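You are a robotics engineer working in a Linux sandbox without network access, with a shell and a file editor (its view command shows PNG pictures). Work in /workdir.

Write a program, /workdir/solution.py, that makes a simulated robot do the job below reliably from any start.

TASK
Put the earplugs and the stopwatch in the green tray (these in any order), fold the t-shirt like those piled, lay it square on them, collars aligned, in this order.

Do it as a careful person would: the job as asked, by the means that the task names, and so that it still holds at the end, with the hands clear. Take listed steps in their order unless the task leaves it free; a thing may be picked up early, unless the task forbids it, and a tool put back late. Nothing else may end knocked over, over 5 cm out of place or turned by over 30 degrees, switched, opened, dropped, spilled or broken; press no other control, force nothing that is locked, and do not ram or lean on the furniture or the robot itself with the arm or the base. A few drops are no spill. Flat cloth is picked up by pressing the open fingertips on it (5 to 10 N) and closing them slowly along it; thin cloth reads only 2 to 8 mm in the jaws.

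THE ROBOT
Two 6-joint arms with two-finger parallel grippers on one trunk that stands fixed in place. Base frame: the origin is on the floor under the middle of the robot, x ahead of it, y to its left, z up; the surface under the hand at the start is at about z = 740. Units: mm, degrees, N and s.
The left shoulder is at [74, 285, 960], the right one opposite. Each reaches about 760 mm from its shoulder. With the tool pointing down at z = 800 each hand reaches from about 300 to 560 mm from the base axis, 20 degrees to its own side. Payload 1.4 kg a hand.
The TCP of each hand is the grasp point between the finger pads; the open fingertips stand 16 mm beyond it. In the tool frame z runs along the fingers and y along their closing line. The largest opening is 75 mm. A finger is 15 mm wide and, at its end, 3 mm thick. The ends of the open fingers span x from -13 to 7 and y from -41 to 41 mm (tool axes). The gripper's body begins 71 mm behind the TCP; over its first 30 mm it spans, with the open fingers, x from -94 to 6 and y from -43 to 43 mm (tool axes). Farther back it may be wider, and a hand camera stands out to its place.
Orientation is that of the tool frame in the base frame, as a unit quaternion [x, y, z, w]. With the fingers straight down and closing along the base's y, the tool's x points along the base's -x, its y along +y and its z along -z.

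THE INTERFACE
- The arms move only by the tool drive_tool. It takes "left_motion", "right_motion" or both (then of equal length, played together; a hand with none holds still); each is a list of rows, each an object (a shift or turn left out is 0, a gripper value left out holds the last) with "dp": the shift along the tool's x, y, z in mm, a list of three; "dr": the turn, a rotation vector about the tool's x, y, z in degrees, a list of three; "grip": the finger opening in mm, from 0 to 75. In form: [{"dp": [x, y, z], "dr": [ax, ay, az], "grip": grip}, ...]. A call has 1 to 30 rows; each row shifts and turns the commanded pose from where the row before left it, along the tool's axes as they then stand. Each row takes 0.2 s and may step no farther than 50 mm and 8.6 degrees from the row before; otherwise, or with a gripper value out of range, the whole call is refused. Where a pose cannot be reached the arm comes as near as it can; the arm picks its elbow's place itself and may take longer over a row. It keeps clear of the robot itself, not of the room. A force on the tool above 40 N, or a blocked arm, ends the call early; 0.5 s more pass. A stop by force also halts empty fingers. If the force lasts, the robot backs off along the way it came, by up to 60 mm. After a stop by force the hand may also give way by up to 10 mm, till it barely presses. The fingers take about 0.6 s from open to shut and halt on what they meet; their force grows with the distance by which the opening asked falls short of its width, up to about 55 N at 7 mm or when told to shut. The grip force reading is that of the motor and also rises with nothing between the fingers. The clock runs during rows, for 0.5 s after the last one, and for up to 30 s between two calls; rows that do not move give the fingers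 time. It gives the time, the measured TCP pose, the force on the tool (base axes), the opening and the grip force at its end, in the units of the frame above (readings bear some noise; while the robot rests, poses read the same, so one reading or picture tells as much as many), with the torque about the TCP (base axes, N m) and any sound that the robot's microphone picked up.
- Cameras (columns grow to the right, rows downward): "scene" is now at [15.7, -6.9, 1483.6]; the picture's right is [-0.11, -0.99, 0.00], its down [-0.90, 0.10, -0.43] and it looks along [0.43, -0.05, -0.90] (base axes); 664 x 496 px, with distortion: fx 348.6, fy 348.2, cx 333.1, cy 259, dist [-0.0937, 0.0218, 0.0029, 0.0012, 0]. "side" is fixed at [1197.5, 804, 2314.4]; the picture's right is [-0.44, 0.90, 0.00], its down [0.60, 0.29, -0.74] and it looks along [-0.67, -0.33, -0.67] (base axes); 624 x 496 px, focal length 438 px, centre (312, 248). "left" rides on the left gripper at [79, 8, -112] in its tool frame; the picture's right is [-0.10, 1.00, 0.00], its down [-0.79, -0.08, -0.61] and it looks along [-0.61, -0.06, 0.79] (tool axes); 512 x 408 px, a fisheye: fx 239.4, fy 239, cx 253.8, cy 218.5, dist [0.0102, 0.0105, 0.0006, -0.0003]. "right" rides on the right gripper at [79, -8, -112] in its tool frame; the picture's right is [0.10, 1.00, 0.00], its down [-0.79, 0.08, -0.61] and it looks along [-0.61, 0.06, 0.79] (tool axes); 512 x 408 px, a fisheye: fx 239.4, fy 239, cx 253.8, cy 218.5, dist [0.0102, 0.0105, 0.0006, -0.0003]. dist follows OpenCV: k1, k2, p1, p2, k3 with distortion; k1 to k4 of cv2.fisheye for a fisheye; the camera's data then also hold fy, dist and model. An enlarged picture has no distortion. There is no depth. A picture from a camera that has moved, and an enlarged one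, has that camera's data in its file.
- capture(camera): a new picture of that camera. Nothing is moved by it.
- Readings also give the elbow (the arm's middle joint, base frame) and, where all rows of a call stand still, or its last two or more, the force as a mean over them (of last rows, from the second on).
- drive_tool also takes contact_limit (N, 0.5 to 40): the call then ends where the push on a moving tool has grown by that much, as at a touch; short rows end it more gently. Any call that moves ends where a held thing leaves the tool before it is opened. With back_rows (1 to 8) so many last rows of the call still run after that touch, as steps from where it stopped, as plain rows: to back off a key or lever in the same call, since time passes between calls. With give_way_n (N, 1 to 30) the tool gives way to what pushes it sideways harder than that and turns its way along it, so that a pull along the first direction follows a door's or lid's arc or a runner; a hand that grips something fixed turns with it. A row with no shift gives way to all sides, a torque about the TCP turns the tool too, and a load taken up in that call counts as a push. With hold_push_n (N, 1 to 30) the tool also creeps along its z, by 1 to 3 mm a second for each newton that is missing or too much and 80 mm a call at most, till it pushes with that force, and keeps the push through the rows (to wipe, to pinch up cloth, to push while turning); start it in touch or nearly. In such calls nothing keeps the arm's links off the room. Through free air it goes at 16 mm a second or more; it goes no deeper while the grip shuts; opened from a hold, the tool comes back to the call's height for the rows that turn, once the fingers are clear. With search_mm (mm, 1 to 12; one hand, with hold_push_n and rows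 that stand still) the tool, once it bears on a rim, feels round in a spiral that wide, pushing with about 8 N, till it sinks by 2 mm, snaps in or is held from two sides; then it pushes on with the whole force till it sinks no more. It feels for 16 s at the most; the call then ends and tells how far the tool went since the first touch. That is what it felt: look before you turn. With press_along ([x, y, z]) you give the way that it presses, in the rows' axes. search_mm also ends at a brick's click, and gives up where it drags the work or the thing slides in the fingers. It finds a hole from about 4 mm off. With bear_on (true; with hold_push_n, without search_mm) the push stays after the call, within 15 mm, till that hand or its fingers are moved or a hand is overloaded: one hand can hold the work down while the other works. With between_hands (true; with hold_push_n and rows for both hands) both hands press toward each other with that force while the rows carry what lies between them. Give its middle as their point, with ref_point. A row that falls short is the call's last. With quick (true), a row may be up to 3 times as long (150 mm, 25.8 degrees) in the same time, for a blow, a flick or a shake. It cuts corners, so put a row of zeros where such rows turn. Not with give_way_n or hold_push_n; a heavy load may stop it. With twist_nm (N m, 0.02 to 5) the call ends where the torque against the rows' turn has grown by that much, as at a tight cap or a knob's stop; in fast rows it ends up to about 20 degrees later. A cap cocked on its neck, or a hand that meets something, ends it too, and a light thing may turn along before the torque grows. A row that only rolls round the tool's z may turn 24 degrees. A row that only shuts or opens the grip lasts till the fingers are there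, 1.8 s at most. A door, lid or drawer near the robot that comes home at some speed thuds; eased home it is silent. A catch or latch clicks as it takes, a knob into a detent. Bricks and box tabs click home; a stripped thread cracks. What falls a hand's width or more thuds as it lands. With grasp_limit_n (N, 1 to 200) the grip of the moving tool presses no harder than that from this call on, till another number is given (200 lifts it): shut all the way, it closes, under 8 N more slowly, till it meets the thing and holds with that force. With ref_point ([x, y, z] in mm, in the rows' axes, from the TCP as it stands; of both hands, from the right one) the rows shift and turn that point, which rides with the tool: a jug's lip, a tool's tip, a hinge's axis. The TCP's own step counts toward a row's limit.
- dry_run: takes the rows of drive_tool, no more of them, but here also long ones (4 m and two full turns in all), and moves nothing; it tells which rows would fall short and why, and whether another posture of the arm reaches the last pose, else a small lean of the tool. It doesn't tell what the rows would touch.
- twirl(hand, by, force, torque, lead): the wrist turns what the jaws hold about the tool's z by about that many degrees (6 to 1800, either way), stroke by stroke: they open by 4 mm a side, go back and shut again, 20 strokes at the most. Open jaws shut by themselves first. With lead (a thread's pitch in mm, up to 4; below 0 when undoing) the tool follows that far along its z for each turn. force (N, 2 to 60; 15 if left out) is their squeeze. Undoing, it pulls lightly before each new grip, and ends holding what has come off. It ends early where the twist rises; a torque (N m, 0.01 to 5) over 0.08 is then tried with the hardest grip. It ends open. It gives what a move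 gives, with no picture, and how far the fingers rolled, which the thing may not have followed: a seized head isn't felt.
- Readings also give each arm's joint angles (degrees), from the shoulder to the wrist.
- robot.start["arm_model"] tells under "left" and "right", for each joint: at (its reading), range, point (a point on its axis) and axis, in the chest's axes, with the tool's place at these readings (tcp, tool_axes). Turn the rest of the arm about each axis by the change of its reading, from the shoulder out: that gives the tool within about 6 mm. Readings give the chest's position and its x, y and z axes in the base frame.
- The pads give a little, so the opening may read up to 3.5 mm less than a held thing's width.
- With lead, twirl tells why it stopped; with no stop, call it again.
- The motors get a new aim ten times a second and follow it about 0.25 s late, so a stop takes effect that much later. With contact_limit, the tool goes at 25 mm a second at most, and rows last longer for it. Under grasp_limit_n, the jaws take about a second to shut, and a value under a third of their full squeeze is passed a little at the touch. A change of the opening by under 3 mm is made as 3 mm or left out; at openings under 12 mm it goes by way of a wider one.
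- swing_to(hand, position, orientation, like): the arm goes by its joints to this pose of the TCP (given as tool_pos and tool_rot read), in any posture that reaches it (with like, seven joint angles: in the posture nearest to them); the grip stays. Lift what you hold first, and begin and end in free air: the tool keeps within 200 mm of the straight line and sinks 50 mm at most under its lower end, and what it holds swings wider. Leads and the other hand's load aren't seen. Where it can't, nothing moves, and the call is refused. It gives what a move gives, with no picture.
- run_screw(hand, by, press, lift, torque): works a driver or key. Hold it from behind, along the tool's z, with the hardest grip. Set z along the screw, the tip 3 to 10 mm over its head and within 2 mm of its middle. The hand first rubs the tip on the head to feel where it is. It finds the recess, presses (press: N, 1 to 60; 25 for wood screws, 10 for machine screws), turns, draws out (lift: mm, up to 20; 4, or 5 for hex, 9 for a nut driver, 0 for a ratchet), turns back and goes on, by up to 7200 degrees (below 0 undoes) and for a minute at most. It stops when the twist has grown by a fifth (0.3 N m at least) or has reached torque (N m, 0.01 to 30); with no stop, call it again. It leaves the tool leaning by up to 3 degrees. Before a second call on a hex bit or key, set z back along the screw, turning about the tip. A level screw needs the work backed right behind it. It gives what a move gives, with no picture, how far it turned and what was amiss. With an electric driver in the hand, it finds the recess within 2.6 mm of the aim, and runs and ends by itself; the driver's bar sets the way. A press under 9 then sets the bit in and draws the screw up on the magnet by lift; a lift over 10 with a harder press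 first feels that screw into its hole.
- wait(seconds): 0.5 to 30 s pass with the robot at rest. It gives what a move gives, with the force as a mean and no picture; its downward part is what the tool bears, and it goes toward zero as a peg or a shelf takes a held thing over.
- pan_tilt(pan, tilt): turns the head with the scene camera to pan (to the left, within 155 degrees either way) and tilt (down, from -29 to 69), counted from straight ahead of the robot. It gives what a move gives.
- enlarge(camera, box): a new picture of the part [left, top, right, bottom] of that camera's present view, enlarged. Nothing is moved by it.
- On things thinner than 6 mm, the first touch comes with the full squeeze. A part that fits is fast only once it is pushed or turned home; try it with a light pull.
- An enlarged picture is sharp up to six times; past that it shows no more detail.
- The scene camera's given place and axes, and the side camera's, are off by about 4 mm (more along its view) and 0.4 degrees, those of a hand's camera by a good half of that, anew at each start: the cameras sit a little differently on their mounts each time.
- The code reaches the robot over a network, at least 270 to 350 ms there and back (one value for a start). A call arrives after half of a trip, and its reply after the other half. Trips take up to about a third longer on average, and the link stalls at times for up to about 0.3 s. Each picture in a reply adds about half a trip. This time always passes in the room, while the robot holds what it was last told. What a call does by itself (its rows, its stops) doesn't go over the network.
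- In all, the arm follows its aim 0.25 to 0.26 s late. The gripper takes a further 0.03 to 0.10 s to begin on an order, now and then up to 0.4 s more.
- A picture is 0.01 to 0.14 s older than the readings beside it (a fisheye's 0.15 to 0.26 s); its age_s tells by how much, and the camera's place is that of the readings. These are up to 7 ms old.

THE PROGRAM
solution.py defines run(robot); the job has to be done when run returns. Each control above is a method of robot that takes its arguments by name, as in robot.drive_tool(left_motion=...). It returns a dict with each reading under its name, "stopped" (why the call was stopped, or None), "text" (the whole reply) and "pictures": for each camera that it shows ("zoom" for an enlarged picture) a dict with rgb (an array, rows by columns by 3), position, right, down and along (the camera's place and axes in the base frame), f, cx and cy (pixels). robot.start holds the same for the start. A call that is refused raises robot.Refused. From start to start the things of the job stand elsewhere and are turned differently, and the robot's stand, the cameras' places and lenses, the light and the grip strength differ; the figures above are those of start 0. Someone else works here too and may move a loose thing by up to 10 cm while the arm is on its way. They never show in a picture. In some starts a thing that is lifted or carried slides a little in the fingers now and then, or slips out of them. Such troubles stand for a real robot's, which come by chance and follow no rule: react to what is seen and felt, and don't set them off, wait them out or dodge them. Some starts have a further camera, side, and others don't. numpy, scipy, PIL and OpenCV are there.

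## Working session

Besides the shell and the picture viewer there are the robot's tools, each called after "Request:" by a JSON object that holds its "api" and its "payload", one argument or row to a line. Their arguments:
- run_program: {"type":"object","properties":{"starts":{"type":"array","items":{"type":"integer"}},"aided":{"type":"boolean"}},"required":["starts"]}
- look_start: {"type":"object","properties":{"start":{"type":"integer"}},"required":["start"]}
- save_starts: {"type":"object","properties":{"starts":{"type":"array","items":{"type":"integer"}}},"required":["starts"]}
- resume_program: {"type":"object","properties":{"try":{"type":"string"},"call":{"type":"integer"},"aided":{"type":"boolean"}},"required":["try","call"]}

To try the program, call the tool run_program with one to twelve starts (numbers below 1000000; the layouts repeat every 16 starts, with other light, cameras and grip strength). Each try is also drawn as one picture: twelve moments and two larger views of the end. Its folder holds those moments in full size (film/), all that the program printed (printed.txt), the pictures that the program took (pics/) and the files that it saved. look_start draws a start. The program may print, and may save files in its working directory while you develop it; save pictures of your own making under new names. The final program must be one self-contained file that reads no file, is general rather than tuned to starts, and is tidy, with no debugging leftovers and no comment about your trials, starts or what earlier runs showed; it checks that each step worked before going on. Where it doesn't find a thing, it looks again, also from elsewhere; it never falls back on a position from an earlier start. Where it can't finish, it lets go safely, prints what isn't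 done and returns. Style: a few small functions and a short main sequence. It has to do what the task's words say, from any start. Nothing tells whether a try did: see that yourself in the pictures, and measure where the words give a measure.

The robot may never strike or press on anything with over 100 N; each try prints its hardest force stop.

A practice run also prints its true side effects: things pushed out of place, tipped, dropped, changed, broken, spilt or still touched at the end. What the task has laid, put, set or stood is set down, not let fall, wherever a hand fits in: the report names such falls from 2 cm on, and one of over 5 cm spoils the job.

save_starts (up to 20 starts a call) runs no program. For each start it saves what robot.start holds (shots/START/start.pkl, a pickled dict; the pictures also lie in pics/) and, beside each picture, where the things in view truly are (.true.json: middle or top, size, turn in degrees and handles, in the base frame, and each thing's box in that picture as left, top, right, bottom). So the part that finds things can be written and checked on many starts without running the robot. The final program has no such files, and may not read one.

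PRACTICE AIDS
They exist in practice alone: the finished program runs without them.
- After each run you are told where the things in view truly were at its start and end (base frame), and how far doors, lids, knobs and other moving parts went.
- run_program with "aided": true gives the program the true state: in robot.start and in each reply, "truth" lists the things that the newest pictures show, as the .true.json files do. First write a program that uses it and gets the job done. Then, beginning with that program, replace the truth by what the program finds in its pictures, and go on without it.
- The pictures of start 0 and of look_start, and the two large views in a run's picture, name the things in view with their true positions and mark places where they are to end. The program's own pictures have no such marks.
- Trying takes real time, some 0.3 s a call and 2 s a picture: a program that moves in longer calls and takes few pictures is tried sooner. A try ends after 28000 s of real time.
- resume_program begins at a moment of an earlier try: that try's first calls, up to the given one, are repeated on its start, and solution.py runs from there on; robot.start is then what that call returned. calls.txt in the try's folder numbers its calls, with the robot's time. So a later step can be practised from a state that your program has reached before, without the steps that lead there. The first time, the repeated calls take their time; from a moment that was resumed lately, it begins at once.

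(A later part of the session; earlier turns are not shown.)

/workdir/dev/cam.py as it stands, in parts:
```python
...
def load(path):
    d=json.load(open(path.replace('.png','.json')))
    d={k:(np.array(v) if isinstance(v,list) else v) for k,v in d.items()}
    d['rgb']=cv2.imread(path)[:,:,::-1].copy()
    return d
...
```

View /workdir/view/a.png

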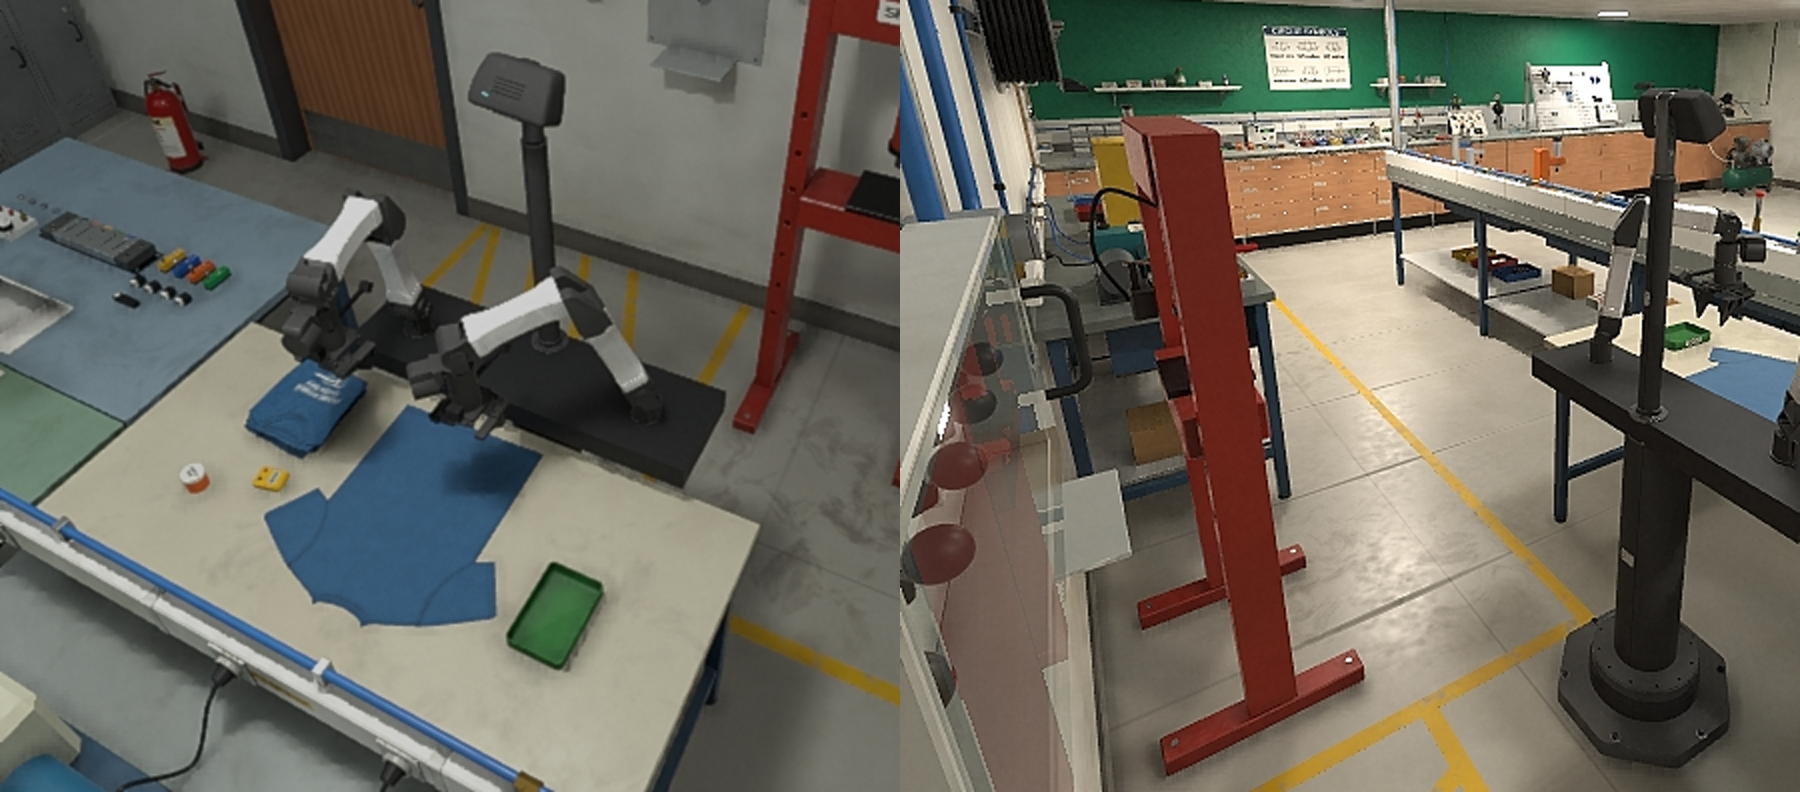

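View /workdir/view/top.png

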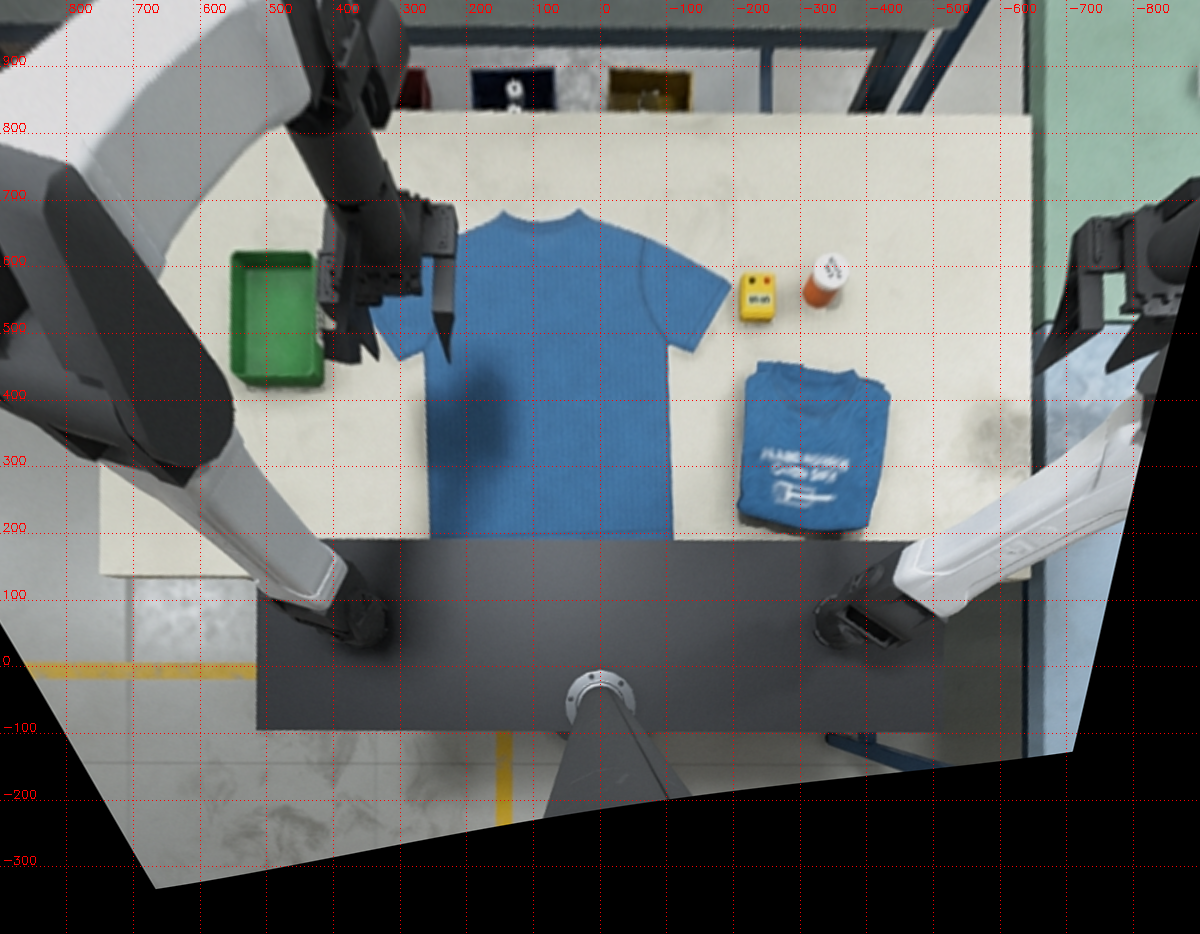

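```bash
cd /workdir/dev; cat > kin.py <<'E'
import numpy as np, pickle
from scipy.spatial.transform import Rotation as Rot
from scipy.optimize import least_squares
M=pickle.load(open('/workdir/shots/0/start.pkl','rb'))['arm_model']
CH=np.array([0,0,960.])
IDX=[0,1,3,4,5,6]
def rot(a,deg):
    a=np.asarray(a,float); a=a/np.linalg.norm(a); t=np.radians(deg)
    K=np.array([[0,-a[2],a[1]],[a[2],0,-a[0]],[-a[1],a[0],0]])
    return np.eye(3)+np.sin(t)*K+(1-np.cos(t))*K@K
def fk(h,q,full=False):
    m=M[h]; R=np.eye(3); t=np.zeros(3); pts=[];ax=[]
    for k,i in enumerate(IDX):
        p=np.array(m['point'][i]); a=np.array(m['axis'][i]); pts.append(R@p+t+CH); ax.append(R@a)
        Ri=rot(a,q[k]-m['at'][i]); t=t+R@(p-Ri@p); R=R@Ri
    P=R@np.array(m['tcp'])+t+CH; T=R@np.array(m['tool_axes']).T
    return (P,T,np.array(pts),np.array(ax)) if full else (P,T)
LO=np.array([M['left']['range'][i][0] for i in IDX]);HI=np.array([M['left']['range'][i][1] for i in IDX])
def ik(h,P,T,q0=None,margin=0):
    P=np.asarray(P,float)
    if q0 is None:
        b=np.array(M[h]['point'][0]); a=np.degrees(np.arctan2(P[1]-b[1],P[0]-b[0]))*(1 if h=='right' else -1)
        q0=[a,40,90,50,90,0]
    q=np.array(q0,float)
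    for it in range(60):
        p,t,pts,ax=fk(h,q,True)
        e=np.r_[P-p,200*Rot.from_matrix(T@t.T).as_rotvec()]
        if np.linalg.norm(e)<0.05: break
        J=np.vstack([np.cross(ax,p-pts).T,200*ax.T])
        dq=np.degrees(np.linalg.solve(J.T@J+100*np.eye(6),J.T@e)); dq*=min(1,20/np.abs(dq).max())
        q=np.clip(q+dq,LO+margin,HI-margin)
    return q,np.linalg.norm(e)
def tool(yaw=0,tilt=0,tdir=None):
    """yaw about vertical (0: camera toward -x); tilt: fingertips lean toward direction tdir"""
    T=rot([0,0,1],yaw)@np.diag([-1.,1,-1])
    if tilt:
        d=np.radians(yaw if tdir is None else tdir)
        T=rot([np.sin(d),-np.cos(d),0],tilt)@T
    return T
if __name__=='__main__':
    print(np.round(fk('right',[0,0,90,0,90,0],True)[2]),np.round(fk('right',[0,0,90,0,90,0])[0]),np.round(fk('right',[0,0,90,0,90,0])[1],2))
    for z in (756,800,900,1000,1100,1200,1280):
        for tilt in (-15,0,15,30,45,60,75,90):
            ok=[r for r in range(80,800,10) if ik('right',[60+r,-300,z],tool(0,tilt),margin=2)[1]<1]
            print(z,tilt,ok[:1],ok[-1:],end=' | ')
        print()
E
time python3 kin.py
```

```text
[[  60. -300.  919.]
 [  80. -300.  960.]
 [  80. -300. 1224.]
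 [ 325. -300. 1284.]
 [ 399. -300. 1323.]
 [ 434. -300. 1284.]] [ 565. -300. 1240.] [[-0. -0.  1.]
 [ 0.  1.  0.]
 [-1.  0. -0.]]
756 -15 [80] [420] | 756 0 [80] [490] | 756 15 [130] [550] | 756 30 [200] [610] | 756 45 [260] [670] | 756 60 [330] [720] | 756 75 [470] [740] | 756 90 [590] [750] | 
800 -15 [80] [410] | 800 0 [80] [480] | 800 15 [90] [550] | 800 30 [170] [610] | 800 45 [250] [670] | 800 60 [300] [720] | 800 75 [430] [750] | 800 90 [570] [760] | 
900 -15 [80] [350] | 900 0 [80] [450] | 900 15 [80] [520] | 900 30 [80] [590] | 900 45 [120] [650] | 900 60 [190] [710] | 900 75 [330] [750] | 900 90 [480] [770] | 
1000 -15 [] [] | 1000 0 [110] [340] | 1000 15 [80] [460] | 1000 30 [80] [540] | 1000 45 [80] [610] | 1000 60 [120] [680] | 1000 75 [200] [730] | 1000 90 [310] [770] | 
1100 -15 [] [] | 1100 0 [] [] | 1100 15 [] [] | 1100 30 [140] [450] | 1100 45 [80] [540] | 1100 60 [80] [620] | 1100 75 [90] [690] | 1100 90 [190] [740] | 
1200 -15 [] [] | 1200 0 [] [] | 1200 15 [] [] | 1200 30 [] [] | 1200 45 [190] [420] | 1200 60 [90] [530] | 1200 75 [80] [620] | 1200 90 [80] [690] | 
1280 -15 [] [] | 1280 0 [] [] | 1280 15 [] [] | 1280 30 [] [] | 1280 45 [] [] | 1280 60 [190] [400] | 1280 75 [80] [530] | 1280 90 [80] [620] | 
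real	1m56.567s
user	1m56.359s
sys	0m0.144s
```

```bash
cd /workdir/dev; python3 - <<'E'
from kin import *
for h in ('left','right'):
    P,T,pts,ax=fk(h,[0,0,90,0,90,0],True)
    print(h,np.round(pts,1),np.round(ax,3),np.round(P,1),np.round(T,3))
E
cat > /workdir/solution.py <<'E'
import time
import numpy as np
from scipy.spatial.transform import Rotation as Rot

def tool(yaw=0, tilt=0):
    return Rot.from_euler('z', yaw, degrees=True) * Rot.from_euler('y', 180 - tilt, degrees=True)

class Arms:
    def __init__(s, robot):
        s.robot = robot; s.r = robot.start
        s.cmd = {h: s.pose(h) for h in ('left', 'right')}
    def pose(s, h):
        return np.array(s.r[h + '_tool_pos']), Rot.from_quat(s.r[h + '_tool_rot'])
    def move(s, goals, step=40, grip=None, **kw):
        n = 1
        for h, (p, R) in goals.items():
            p0, R0 = s.cmd[h]
            n = max(n, int(np.ceil(np.linalg.norm(np.array(p) - p0) / step)), int(np.ceil(np.degrees((R0.inv() * R).magnitude()) / 8)))
        for h, (p, R) in goals.items():
            p0, R0 = s.cmd[h]; rv = (R0.inv() * R).as_rotvec() / n; rows = []
            for i in range(n):
                Ri = R0 * Rot.from_rotvec(rv * i)
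                rows.append({'dp': Ri.inv().apply((np.array(p) - p0) / n).tolist(), 'dr': np.degrees(rv).tolist()})
                if grip is not None: rows[-1]['grip'] = grip
            kw[h + '_motion'] = rows; s.cmd[h] = (np.array(p, float), R)
        t = time.time()
        s.r = s.robot.drive_tool(**kw)
        print('wall', round(time.time() - t, 1), 't', s.r['time_s'], 'rows', n, s.r['stopped'], list(s.r['pictures']))
        for h in goals:
            p, R = s.pose(h)
            print('  ', h, 'cmd', s.cmd[h][0].round(1), 'err', (p - s.cmd[h][0]).round(1), np.degrees((R * s.cmd[h][1].inv()).as_rotvec()).round(1), 'F', s.r[h + '_force'], s.r[h + '_finger_gap'])
        return s.r

def run(robot):
    a = Arms(robot)
    r = a.move({'left': ([250, 550, 950], tool(50)), 'right': ([200, -650, 950], tool(-60))})
    print(r['text'])
    for i in range(3):
        a.move({'left': ([250, 550, 950], tool(50)), 'right': ([200, -650, 950], tool(-60))})
    t = time.time(); r = robot.pan_tilt(pan=0, tilt=62); print(time.time() - t, r['text'], list(r['pictures']))
    t = time.time(); r = robot.capture(camera='scene'); print(time.time() - t, r['text'])
    t = time.time(); r = robot.enlarge(camera='scene', box=[420, 180, 620, 340]); print(time.time() - t, r['text'], {k: v for k, v in r['pictures']['zoom'].items() if k != 'rgb'})
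    a.move({'left': ([350, 100, 850], tool(0))})
    a.move({'left': ([350, 100, 790], tool(0))})
    r = a.move({'left': ([350, 100, 740], tool(0))}, step=5, contact_limit=5)
    print(r['text'])
    r = robot.drive_tool(left_motion=[{}] * 5, hold_push_n=7); print(r['text'])
    t = time.time(); r = robot.drive_tool(left_motion=[{'grip': g} for g in np.linspace(70, 0, 12).tolist()] + [{}] * 2, hold_push_n=7); print(time.time() - t, r['text'])
    a.cmd['left'] = a.pose('left')
    a.move({'left': ([350, 100, 850], tool(0))}, step=20)
    robot.capture(camera='scene')
    robot.capture(camera='left')
    robot.capture(camera='side')
    a.move({'left': ([350, 100, 950], tool(0))}, step=20)
    robot.capture(camera='scene')
    robot.enlarge(camera='side', box=[100, 250, 330, 450])
    print(robot.dry_run(left_motion=[{'dp': [-400, 0, 0]}])['text'])
E
```

```text
left [[  60.   300.   919.1]
 [  80.   300.   960. ]
 [  80.   300.  1224. ]
 [ 325.   300.  1284. ]
 [ 399.   299.9 1323.5]
 [ 434.3  300.  1284. ]] [[ 0.  0. -1.]
 [ 0.  1.  0.]
 [ 0.  1. -0.]
 [ 0.  1. -0.]
 [ 0. -0.  1.]
 [-1. -0. -0.]] [ 565.3  300.1 1240. ] [[-0. -0.  1.]
 [ 0.  1.  0.]
 [-1.  0.  0.]]
right [[  60.  -300.   919.1]
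 [  80.  -300.   960. ]
 [  80.  -299.9 1224. ]
 [ 325.  -300.  1284. ]
 [ 399.  -300.  1323.5]
 [ 434.3 -300.  1284. ]] [[ 0.  0.  1.]
 [-0.  1.  0.]
 [-0.  1.  0.]
 [-0.  1. -0.]
 [-0. -0. -1.]
 [ 1.  0. -0.]] [ 565.3 -300.  1239.9] [[-0. -0.  1.]
 [ 0.  1.  0.]
 [-1.  0. -0.]]
```

Request:
{"api": "run_program", "payload": {
  "starts": [4],
  "aided": true
}}

```text
start 4: the program ran to its end; ended at 34 s after 20 calls; force stops 0; side effects: lab tee is still touched; picture: runs/002_start4/film.png
truly, at the start (base frame, mm): earplugs middle [573.0, -492.0, 762.0], turned 88.0 degrees; odds tray top [505.0, 370.0, 744.0], turned 0.0 degrees; stopwatch middle [549.0, -407.0, 750.0], turned 6.0 degrees; blue t-shirt middle [444.0, -20.0, 742.0], its own corners (two of the hem, then the upper outer ends) [[191.0, -211.0, 742.0], [178.0, 153.0, 742.0], [561.0, 259.0, 743.0], [580.0, -290.0, 743.0]], the middle of its top edge [668.0, -12.0, 742.0], 100% lying open; folded blue t-shirt middle [306.0, -377.0, 771.0], turned -85.0 degrees; folded blue t-shirt middle [320.0, -381.0, 750.0], turned -87.0 degrees
truly, at the end (base frame, mm): earplugs middle [573.0, -492.0, 762.0], turned 88.0 degrees; odds tray top [505.0, 370.0, 744.0], turned 0.0 degrees; stopwatch middle [549.0, -407.0, 750.0], turned 6.0 degrees; blue t-shirt middle [407.0, 37.0, 779.0], its own corners (two of the hem, then the upper outer ends) [[159.0, -29.0, 742.0], [331.0, 128.0, 766.0], [390.0, 212.0, 741.0], [518.0, -211.0, 742.0]], the middle of its top edge [603.0, 67.0, 742.0], 67% lying open; green tray middle [505.0, 370.0, 757.0], turned 0.0 degrees; folded blue t-shirt middle [306.0, -377.0, 771.0], turned -85.0 degrees; folded blue t-shirt middle [320.0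, -381.0, 750.0], turned -87.0 degrees
 about the tool's z of: [150.0, -90.0]
chest position: [-0.1, 0.0, 960.0]
chest axes: [[1.0, 0.0, 0.0001], [0.0, 1.0, 0.0], [-0.0001, 0.0, 1.0]]
head pan, tilt: [-0.1, 62.0]
stopped in row 10 (left hand): the force on the tool changed by as much as was asked; the commanded pose now lies on the row's line, as far along as the tool got
time_s: 18.9
left_tool_pos: [353.6, 96.9, 758.3]
left_tool_rot: [0.008, 1.0, -0.006, 0.006]
left_force: [-1.3, 1.1, 5.4]
left_mean force: [-0.68, 0.51, 3.81]
left_torque: [-0.06, 0.07, 0.03]
left_finger_gap: 75.0
left_grasp_force: 0.1
left_joint angles: [31.0, 41.4, 0.0, 101.4, 36.2, 89.7, 30.1]
left_elbow: [227.0, 199.9, 1157.8]
right_tool_pos: [198.8, -650.5, 954.7]
right_tool_rot: [0.492, 0.871, -0.009, 0.005]
right_force: [-0.8, 0.0, 1.1]
right_mean force: [0.24, 0.27, -0.43]
right_torque: [-0.01, -0.02, 0.0]
right_finger_gap: 75.0
right_grasp_force: 0.0
right_joint angles: [-67.2, 33.1, 0.0, 67.4, 78.4, 90.4, -8.3]
right_elbow: [124.0, -451.1, 1181.0]
left joints allow a turn about the tool's z of: [150.0, -90.0]
chest position: [-0.1, 0.0, 960.0]
chest axes: [[1.0, 0.0, 0.0001], [0.0, 1.0, 0.0], [-0.0001, 0.0, 1.0]]
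head pan, tilt: [-0.1, 62.0]
163.39887619018555 time_s: 27.6
left_tool_pos: [356.2, 93.6, 757.2]
left_tool_rot: [0.007, 1.0, -0.015, 0.01]
left_force: [-1.9, 0.9, 9.0]
left_mean force: [-2.22, 1.37, 8.55]
left_torque: [0.01, 0.0, 0.01]
left_finger_gap: 6.1
left_grasp_force: 11.6
left_joint angles: [30.9, 41.6, 0.0, 101.4, 35.3, 89.1, 30.1]
left_elbow: [227.1, 200.2, 1157.1]
right_tool_pos: [198.7, -650.5, 954.7]
right_tool_rot: [0.492, 0.871, -0.009, 0.005]
right_force: [-0.7, 1.1, 0.8]
right_mean force: [-0.04, 0.14, 0.0]
right_torque: [-0.03, -0.02, -0.01]
right_finger_gap: 75.0
right_grasp_force: 0.0
right_joint angles: [-67.2, 33.1, 0.0, 67.4, 78.4, 90.4, -8.3]
right_elbow: [124.0, -451.1, 1181.0]
left joints allow a turn about the tool's z of: [150.0, -90.0]
chest position: [-0.2, 0.0, 960.0]
chest axes: [[1.0, 0.0, 0.0001], [0.0, 1.0, 0.0], [-0.0001, 0.0, 1.0]]
head pan, tilt: [-0.1, 62.0]
wall 23.6 t 29.4 rows 5 None []
   left cmd [350. 100. 850.] err [ -2.3  -1.2 -31.6] [-0.6  0.5 -0.7] F [-0.3, 0.3, -1.9] 6.0
wall 16.6 t 32.9 rows 5 None []
   left cmd [350. 100. 950.] err [  1.   -2.9 -33.7] [-0.3  0.7 -0.3] F [1.0, 0.3, -0.7] 5.8
left hand would fall short: row 1 (row 1: joint 4 at its end (1 is at the shoulder); short by 300.0 mm and 0.0 degrees; no clear posture reaches the last pose from here)
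```

```bash
cd /workdir; ls -R runs/002_start4; cat runs/002_start4/calls.txt; head -c 7000 runs/002_start4/printed.txt
```

```text
runs/002_start4:
calls.txt
film
film.png
pics
printed.txt
solution.py

runs/002_start4/film:
00_0s.png
01_5s.png
02_5s.png
03_8s.png
04_14s.png
05_19s.png
06_19s.png
07_28s.png
08_30s.png
09_33s.png
10_33s.png
11_34s.png

runs/002_start4/pics:
000_left.json
000_left.png
000_right.json
000_right.png
000_scene.json
000_scene.png
000_side.json
000_side.png
007_scene.json
007_scene.png
008_zoom.json
008_zoom.png
018_scene.json
018_scene.png
019_left.json
019_left.png
020_side.json
020_side.png
022_scene.json
022_scene.png
023_zoom.json
023_zoom.png
1 3.4 s drive_tool
2 4.4 s drive_tool
3 5.4 s drive_tool
4 6.5 s drive_tool
5 7.9 s pan_tilt
6 8.3 s capture
7 8.8 s enlarge
8 12.5 s drive_tool
9 13.7 s drive_tool
10 17.0 s drive_tool
11 18.9 s drive_tool
12 27.6 s drive_tool
13 29.4 s drive_tool
14 29.7 s capture
15 30.3 s capture
16 30.8 s capture
17 32.9 s drive_tool
18 33.2 s capture
19 33.7 s enlarge
20 34.3 s dry_run
wall 7.9 t 3.4 rows 13 None []
   left cmd [250. 550. 950.] err [-3.  -2.7 -0.6] [0.5 0.5 1.1] F [-2.9, -1.7, -2.0] 75.0
   right cmd [ 200. -650.  950.] err [-1.1 -1.   2.8] [-1.3 -0.2  1.8] F [-1.6, 3.9, -0.4] 75.0
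time_s: 3.4
left_tool_pos: [247.0, 547.3, 949.4]
left_tool_rot: [-0.431, 0.902, 0.006, -0.002]
left_force: [-2.9, -1.7, -2.0]
left_torque: [-0.04, -0.01, 0.06]
left_finger_gap: 75.0
left_grasp_force: 0.0
left_joint angles: [-52.4, 18.1, 0.0, 90.5, 71.3, 90.7, -1.3]
left_elbow: [121.9, 381.1, 1211.0]
right_tool_pos: [198.9, -651.0, 952.8]
right_tool_rot: [0.486, 0.874, -0.009, 0.007]
right_force: [-1.6, 3.9, -0.4]
right_torque: [-0.06, -0.02, 0.01]
right_finger_gap: 75.0
right_grasp_force: 0.0
right_joint angles: [-67.2, 32.9, 0.0, 68.0, 77.8, 90.3, -9.0]
right_elbow: [123.0, -451.0, 1182.2]
left joints allow a turn about the tool's z of: [120.0, -120.0]
right joints allow a turn about the tool's z of: [130.0, -110.0]
chest position: [-0.1, 0.0, 960.0]
chest axes: [[1.0, 0.0, 0.0], [0.0, 1.0, 0.0], [0.0, 0.0, 1.0]]
head pan, tilt: [-3.8, 68.8]
wall 3.5 t 4.4 rows 1 None []
   left cmd [250. 550. 950.] err [-3.7 -1.9 -0.4] [0.6 0.4 0.9] F [-1.5, -2.9, -1.1] 75.0
   right cmd [ 200. -650.  950.] err [-1.2  0.2  4.1] [-1.1 -0.   1. ] F [-1.9, 5.6, -1.7] 75.0
wall 3.4 t 5.4 rows 1 None []
   left cmd [250. 550. 950.] err [-3.7 -1.8 -0.3] [0.6 0.4 0.9] F [-1.4, -3.4, -1.5] 75.0
   right cmd [ 200. -650.  950.] err [-1.2  0.2  4.1] [-1.1 -0.   1. ] F [-2.4, 4.9, -1.4] 75.0
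wall 2.6 t 6.5 rows 1 None []
   left cmd [250. 550. 950.] err [-3.6 -1.7 -0.3] [0.6 0.4 0.9] F [-1.4, -2.2, -1.5] 75.0
   right cmd [ 200. -650.  950.] err [-1.2  0.1  4.1] [-1.1 -0.   1. ] F [-1.7, 4.4, -0.7] 75.0
1.3977389335632324 time_s: 7.9
left_tool_pos: [246.5, 548.4, 949.8]
left_tool_rot: [-0.43, 0.903, 0.006, -0.001]
left_force: [-1.2, -2.5, -1.2]
left_torque: [0.06, 0.01, 0.04]
left_finger_gap: 75.0
left_grasp_force: 0.1
left_joint angles: [-52.5, 18.1, 0.0, 90.3, 71.3, 90.7, -1.6]
left_elbow: [121.9, 381.1, 1211.0]
right_tool_pos: [198.8, -650.0, 954.1]
right_tool_rot: [0.492, 0.87, -0.008, 0.005]
right_force: [-1.7, 4.9, -1.4]
right_torque: [-0.05, 0.0, 0.07]
right_finger_gap: 75.0
right_grasp_force: 0.1
right_joint angles: [-67.2, 33.0, 0.0, 67.6, 78.4, 90.3, -8.3]
right_elbow: [122.8, -451.0, 1181.0]
chest position: [-0.1, 0.0, 960.0]
chest axes: [[1.0, 0.0, 0.0], [0.0, 1.0, 0.0], [0.0, 0.0, 1.0]]
head pan, tilt: [-0.1, 62.0] []
2.277540922164917 taken
2.047520160675049 2.89 times; it has an f, cx and cy of its own {'position': array([ 1.9000e+01, -1.0000e-01,  1.4862e+03]), 'right': array([-0.001, -1.   ,  0.   ]), 'down': array([-0.8828,  0.0009, -0.4698]), 'along': array([ 4.698e-01, -5.000e-04, -8.828e-01]), 'f': 919.5, 'cx': -240.6, 'cy': 249.1, 'age_s': 0.099}
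wall 3.8 t 12.5 rows 12 None []
   left cmd [350. 100. 850.] err [-0.5 -0.2  2.6] [-0.6 -0.6 -0.9] F [-3.4, 2.6, 0.2] 75.0
wall 1.7 t 13.7 rows 2 None []
   left cmd [350. 100. 790.] err [-3.4  1.5  8.8] [ 0.3  0.8 -0.8] F [0.6, -0.3, 0.4] 75.0
wall 11.1 t 17.0 rows 10 stopped in row 10 (left hand): the force on the tool changed by as much as was asked; the commanded pose now lies on the row's line, as far along as the tool got []
   left cmd [350. 100. 740.] err [ 3.2 -2.7 18.9] [-0.7 -0.6 -0.9] F [0.3, 0.2, 3.6] 75.0
time_s: 17.0
left_tool_pos: [353.2, 97.3, 758.9]
left_tool_rot: [0.008, 1.0, -0.006, 0.005]
left_force: [0.3, 0.2, 3.6]
left_torque: [-0.14, -0.07, 0.0]
left_finger_gap: 75.0
left_grasp_force: 0.1
left_joint angles: [31.0, 41.3, 0.0, 101.4, 36.4, 89.7, 30.1]
left_elbow: [227.0, 199.9, 1157.8]
right_tool_pos: [198.8, -650.5, 954.6]
right_tool_rot: [0.492, 0.871, -0.009, 0.005]
right_force: [-0.5, 0.2, 0.2]
right_torque: [-0.02, -0.01, 0.0]
right_finger_gap: 75.0
right_grasp_force: 0.1
right_joint angles: [-67.2, 33.1, 0.0, 67.4, 78.4, 90.4, -8.3]
right_elbow: [124.0, -451.1, 1181.0]
left joints allow a turn about the tool's z of: [150.0, -90.0]
chest position: [-0.1, 0.0, 960.0]
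chest axes: [[1.0, 0.0, 0.0001], [0.0, 1.0, 0.0], [-0.0001, 0.0, 1.0]]
head pan, tilt: [-0.1, 62.0]
stopped in row 10 (left hand): the force on the tool changed by as much as was asked; the commanded pose now lies on the row's line, as far along as the tool got
time_s: 18.9
left_tool_pos: [353.6, 96.9, 758.3]
left_tool_rot: [0.008, 1.0, -0.006, 0.006]
left_force: [-1.3, 1.1, 5.4]
left_mean force: [-0.68, 0.51, 3.81]
left_torque: [-0.06, 0.07, 0.03]
left_finger_gap: 75.0
left_grasp_force: 0.1
left_joint angles: [31.0, 41.4, 0.0, 101.4, 36.2, 89.7, 30.1]
left_elbow: [227.0, 199.9, 1157.8]
right_tool_pos: [198.8, -650.5, 954.7]
right_tool_rot: [0.492, 0.871, -0.009, 0.005]
right_force: [-0.8, 0.0, 1.1]
right_mean force: [0.24, 0.27, -0.43]
right_torque: [-0.01, -0.02, 0.0]
right_finger_gap: 75.0
right_grasp_force: 0.0
right_joint angles: [-67.2, 33.1, 0.0, 67.4, 78.4, 90.4, -8.3]
right_elbow: [124.0, -451.1, 1181.0]
left joints allow a turn about the tool's z of: [150.0, -90.0]
chest position: [-0.1, 0.0, 960.0]
chest axes: [[1.0, 0.0, 0.0001], [0.0, 1.0, 0.0], [-0.0001, 0.0, 1.0]]
head pan, tilt: [-0.1, 62.0]
163.39887619018555 time_s: 27.6
left_tool_pos: [356.2, 93.6, 757.2]
left_tool_rot: [0.007, 1.0, -0.015, 0.01]
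left_force: [-1.9, 0.9, 9.0]
left_mean force: [-2.22, 1.37, 8.55]
left_torque: [0.01, 0.0, 0.01]
left_finger_gap: 6.1
left_grasp_force: 11.6
left_joint angles: [30.9, 41.6, 0.0, 101.4, 35.3, 89.1, 30.1]
left_elbow: [227.1, 200.2, 1157.1]
right_tool_pos: [198.7, -650.5, 954.7]
right_tool_rot: [0.492, 0.871, -0.009, 0.005]
right_force: [-0.7, 1.1, 0.8]
right_mean force: [-0.04, 0.14, 0.0]
right_torque: [-0.03, -0.02, -0.01]
right_finger_gap: 75.0
right_grasp_force: 0.0
right_joint angles: [-67.2, 33.1, 0.0, 67.4, 78.4, 90.4, -8.3]
right_elbow: [124.0, -451.1, 1181.0]
left joints allow a turn about the tool's z of: [150.0, -90.0]
chest position: [-0.2, 0.0, 960.0]
chest axes: [[1.0, 0.0, 0.0001], [0.0, 1.0, 0.0], [-0.0001, 0.0, 1.0]]
head pan, tilt: [-0.1, 62.0]
wall 23.6 t 29.4 rows 5 None []
   left cmd [350. 100. 850.] err [ -2.3  -1.2 -31.6] [-0.6  0.5 -0.7] F [-0.3, 0.3, -1.9] 6.0
wall 16.6 t 32.9 rows 5 None []
   left cmd [350. 100. 950.] err [  1.   -2.9 -33.7] [-0.3  0.7 -0.3] F [1.0, 0.3, -0.7] 5.8
left hand would fall short: row 1 (row 1: joint 4 at its end (1 is at the shoulder); short by 300.0 mm and 0.0 degrees; no clear posture reaches the last pose from here)
```

View /workdir/runs/002_start4/film.png

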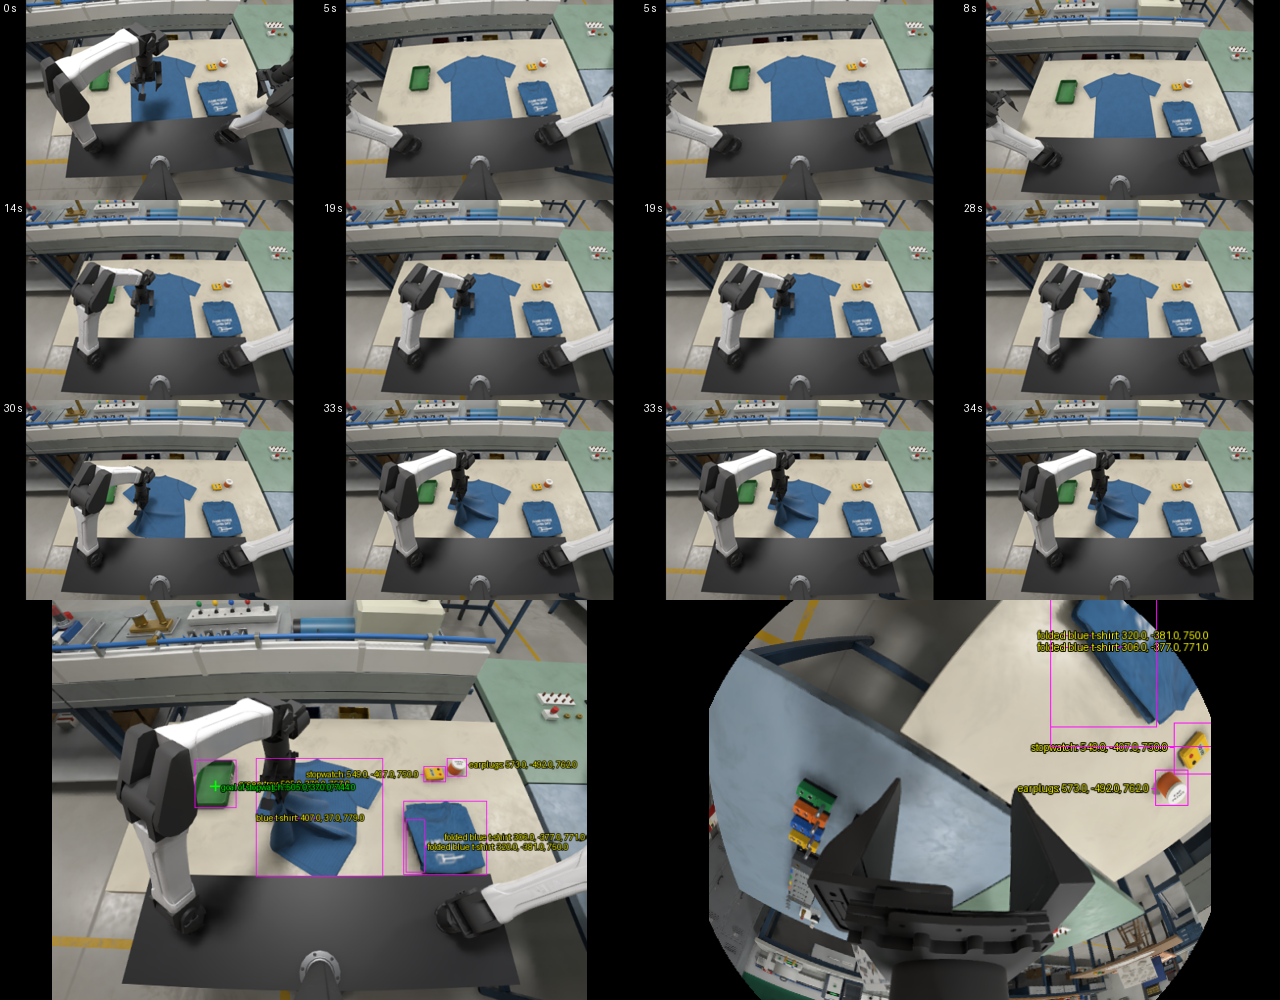

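```bash
cd /workdir; cat > dev/mont.py <<'E'
import sys,cv2,numpy as np
def mont(files,out,cols=3,w=560):
    ims=[]
    for f in files:
        i=cv2.imread(f) if isinstance(f,str) else f
        i=cv2.resize(i,(w,int(w*i.shape[0]/i.shape[1])),interpolation=cv2.INTER_AREA if w<i.shape[1] else cv2.INTER_CUBIC)
        if isinstance(f,str): cv2.putText(i,f.split('/')[-3][:12]+' '+f.split('/')[-1][:-4],(4,14),0,0.5,(0,0,255),1)
        ims.append(i)
    h=max(i.shape[0] for i in ims)
    ims=[np.pad(i,((0,h-i.shape[0]),(0,0),(0,0))) for i in ims]
    while len(ims)%cols: ims.append(np.zeros_like(ims[0]))
    cv2.imwrite(out,np.vstack([np.hstack(ims[k:k+cols]) for k in range(0,len(ims),cols)]))
if __name__=='__main__':
    mont(sys.argv[3:],'/workdir/view/a.png',int(sys.argv[1]),int(sys.argv[2]))
E
cd runs/002_start4/pics; python3 /workdir/dev/mont.py 3 600 $PWD/{007_scene,008_zoom,018_scene,019_left,022_scene,023_zoom}.png
```

```text
(no output)
```

View /workdir/view/a.png

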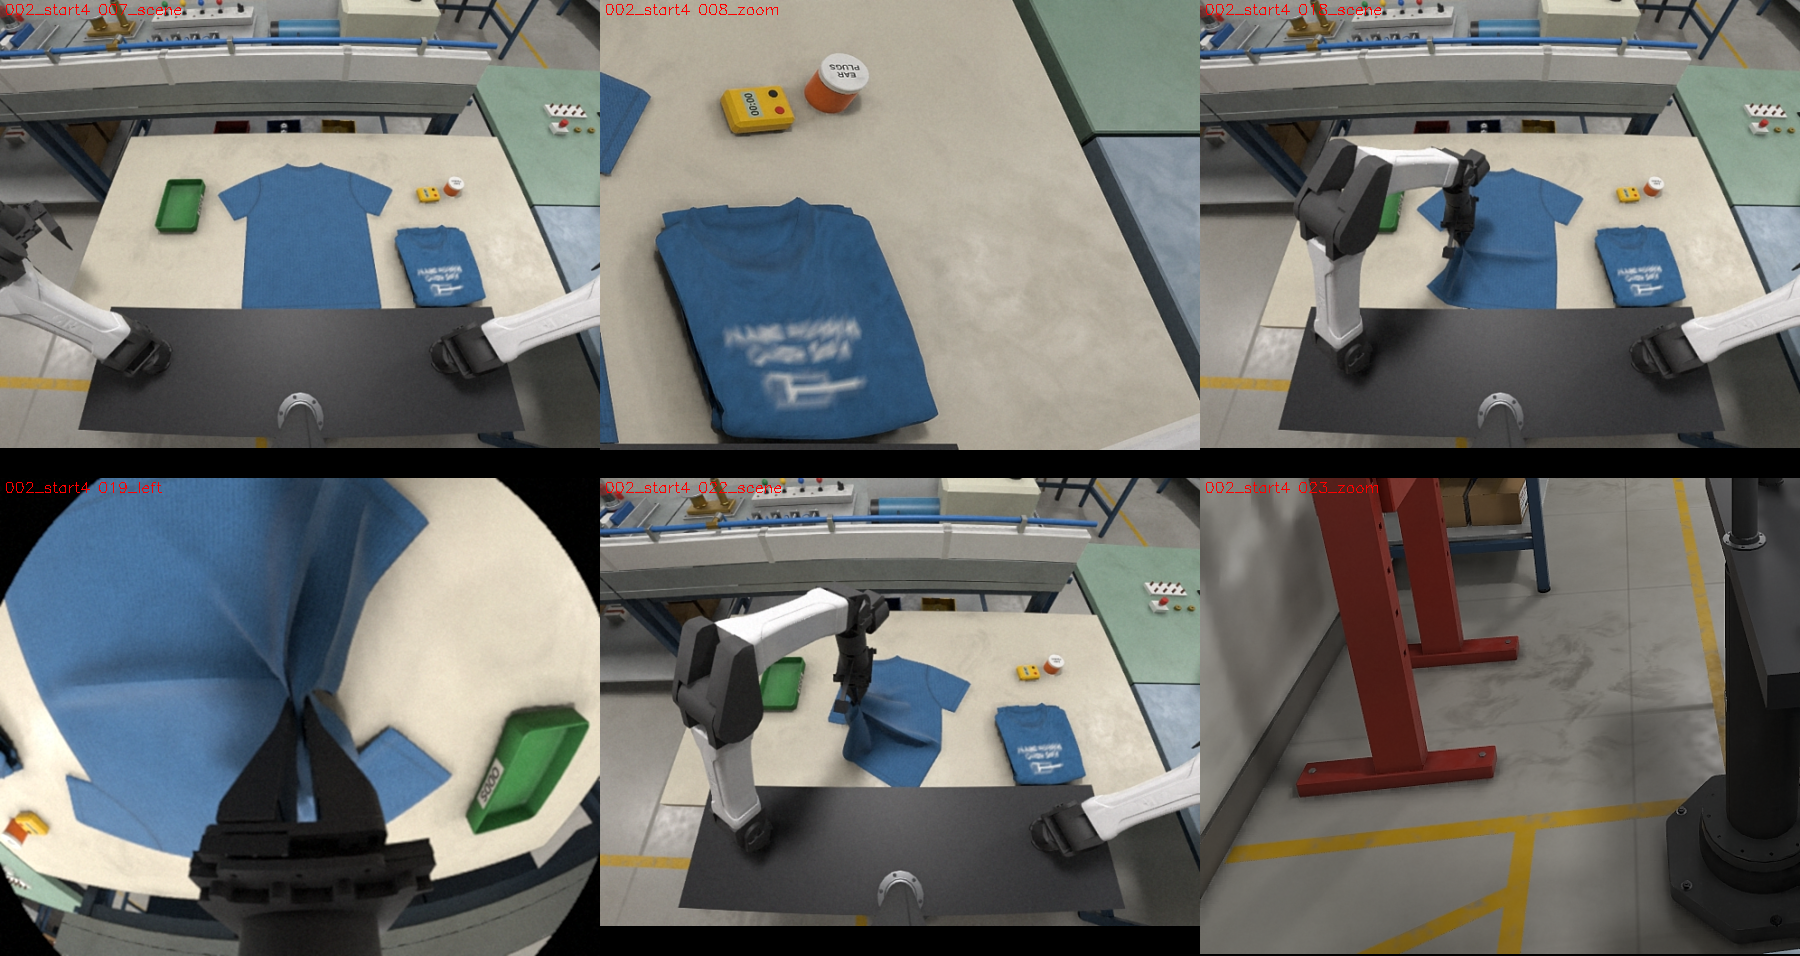

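```bash
cd /workdir; python3 dev/mont.py 4 400 $(for i in $(seq 0 15); do echo $PWD/shots/$i/pics/000_side.png; done)
```

```text
(no output)
```

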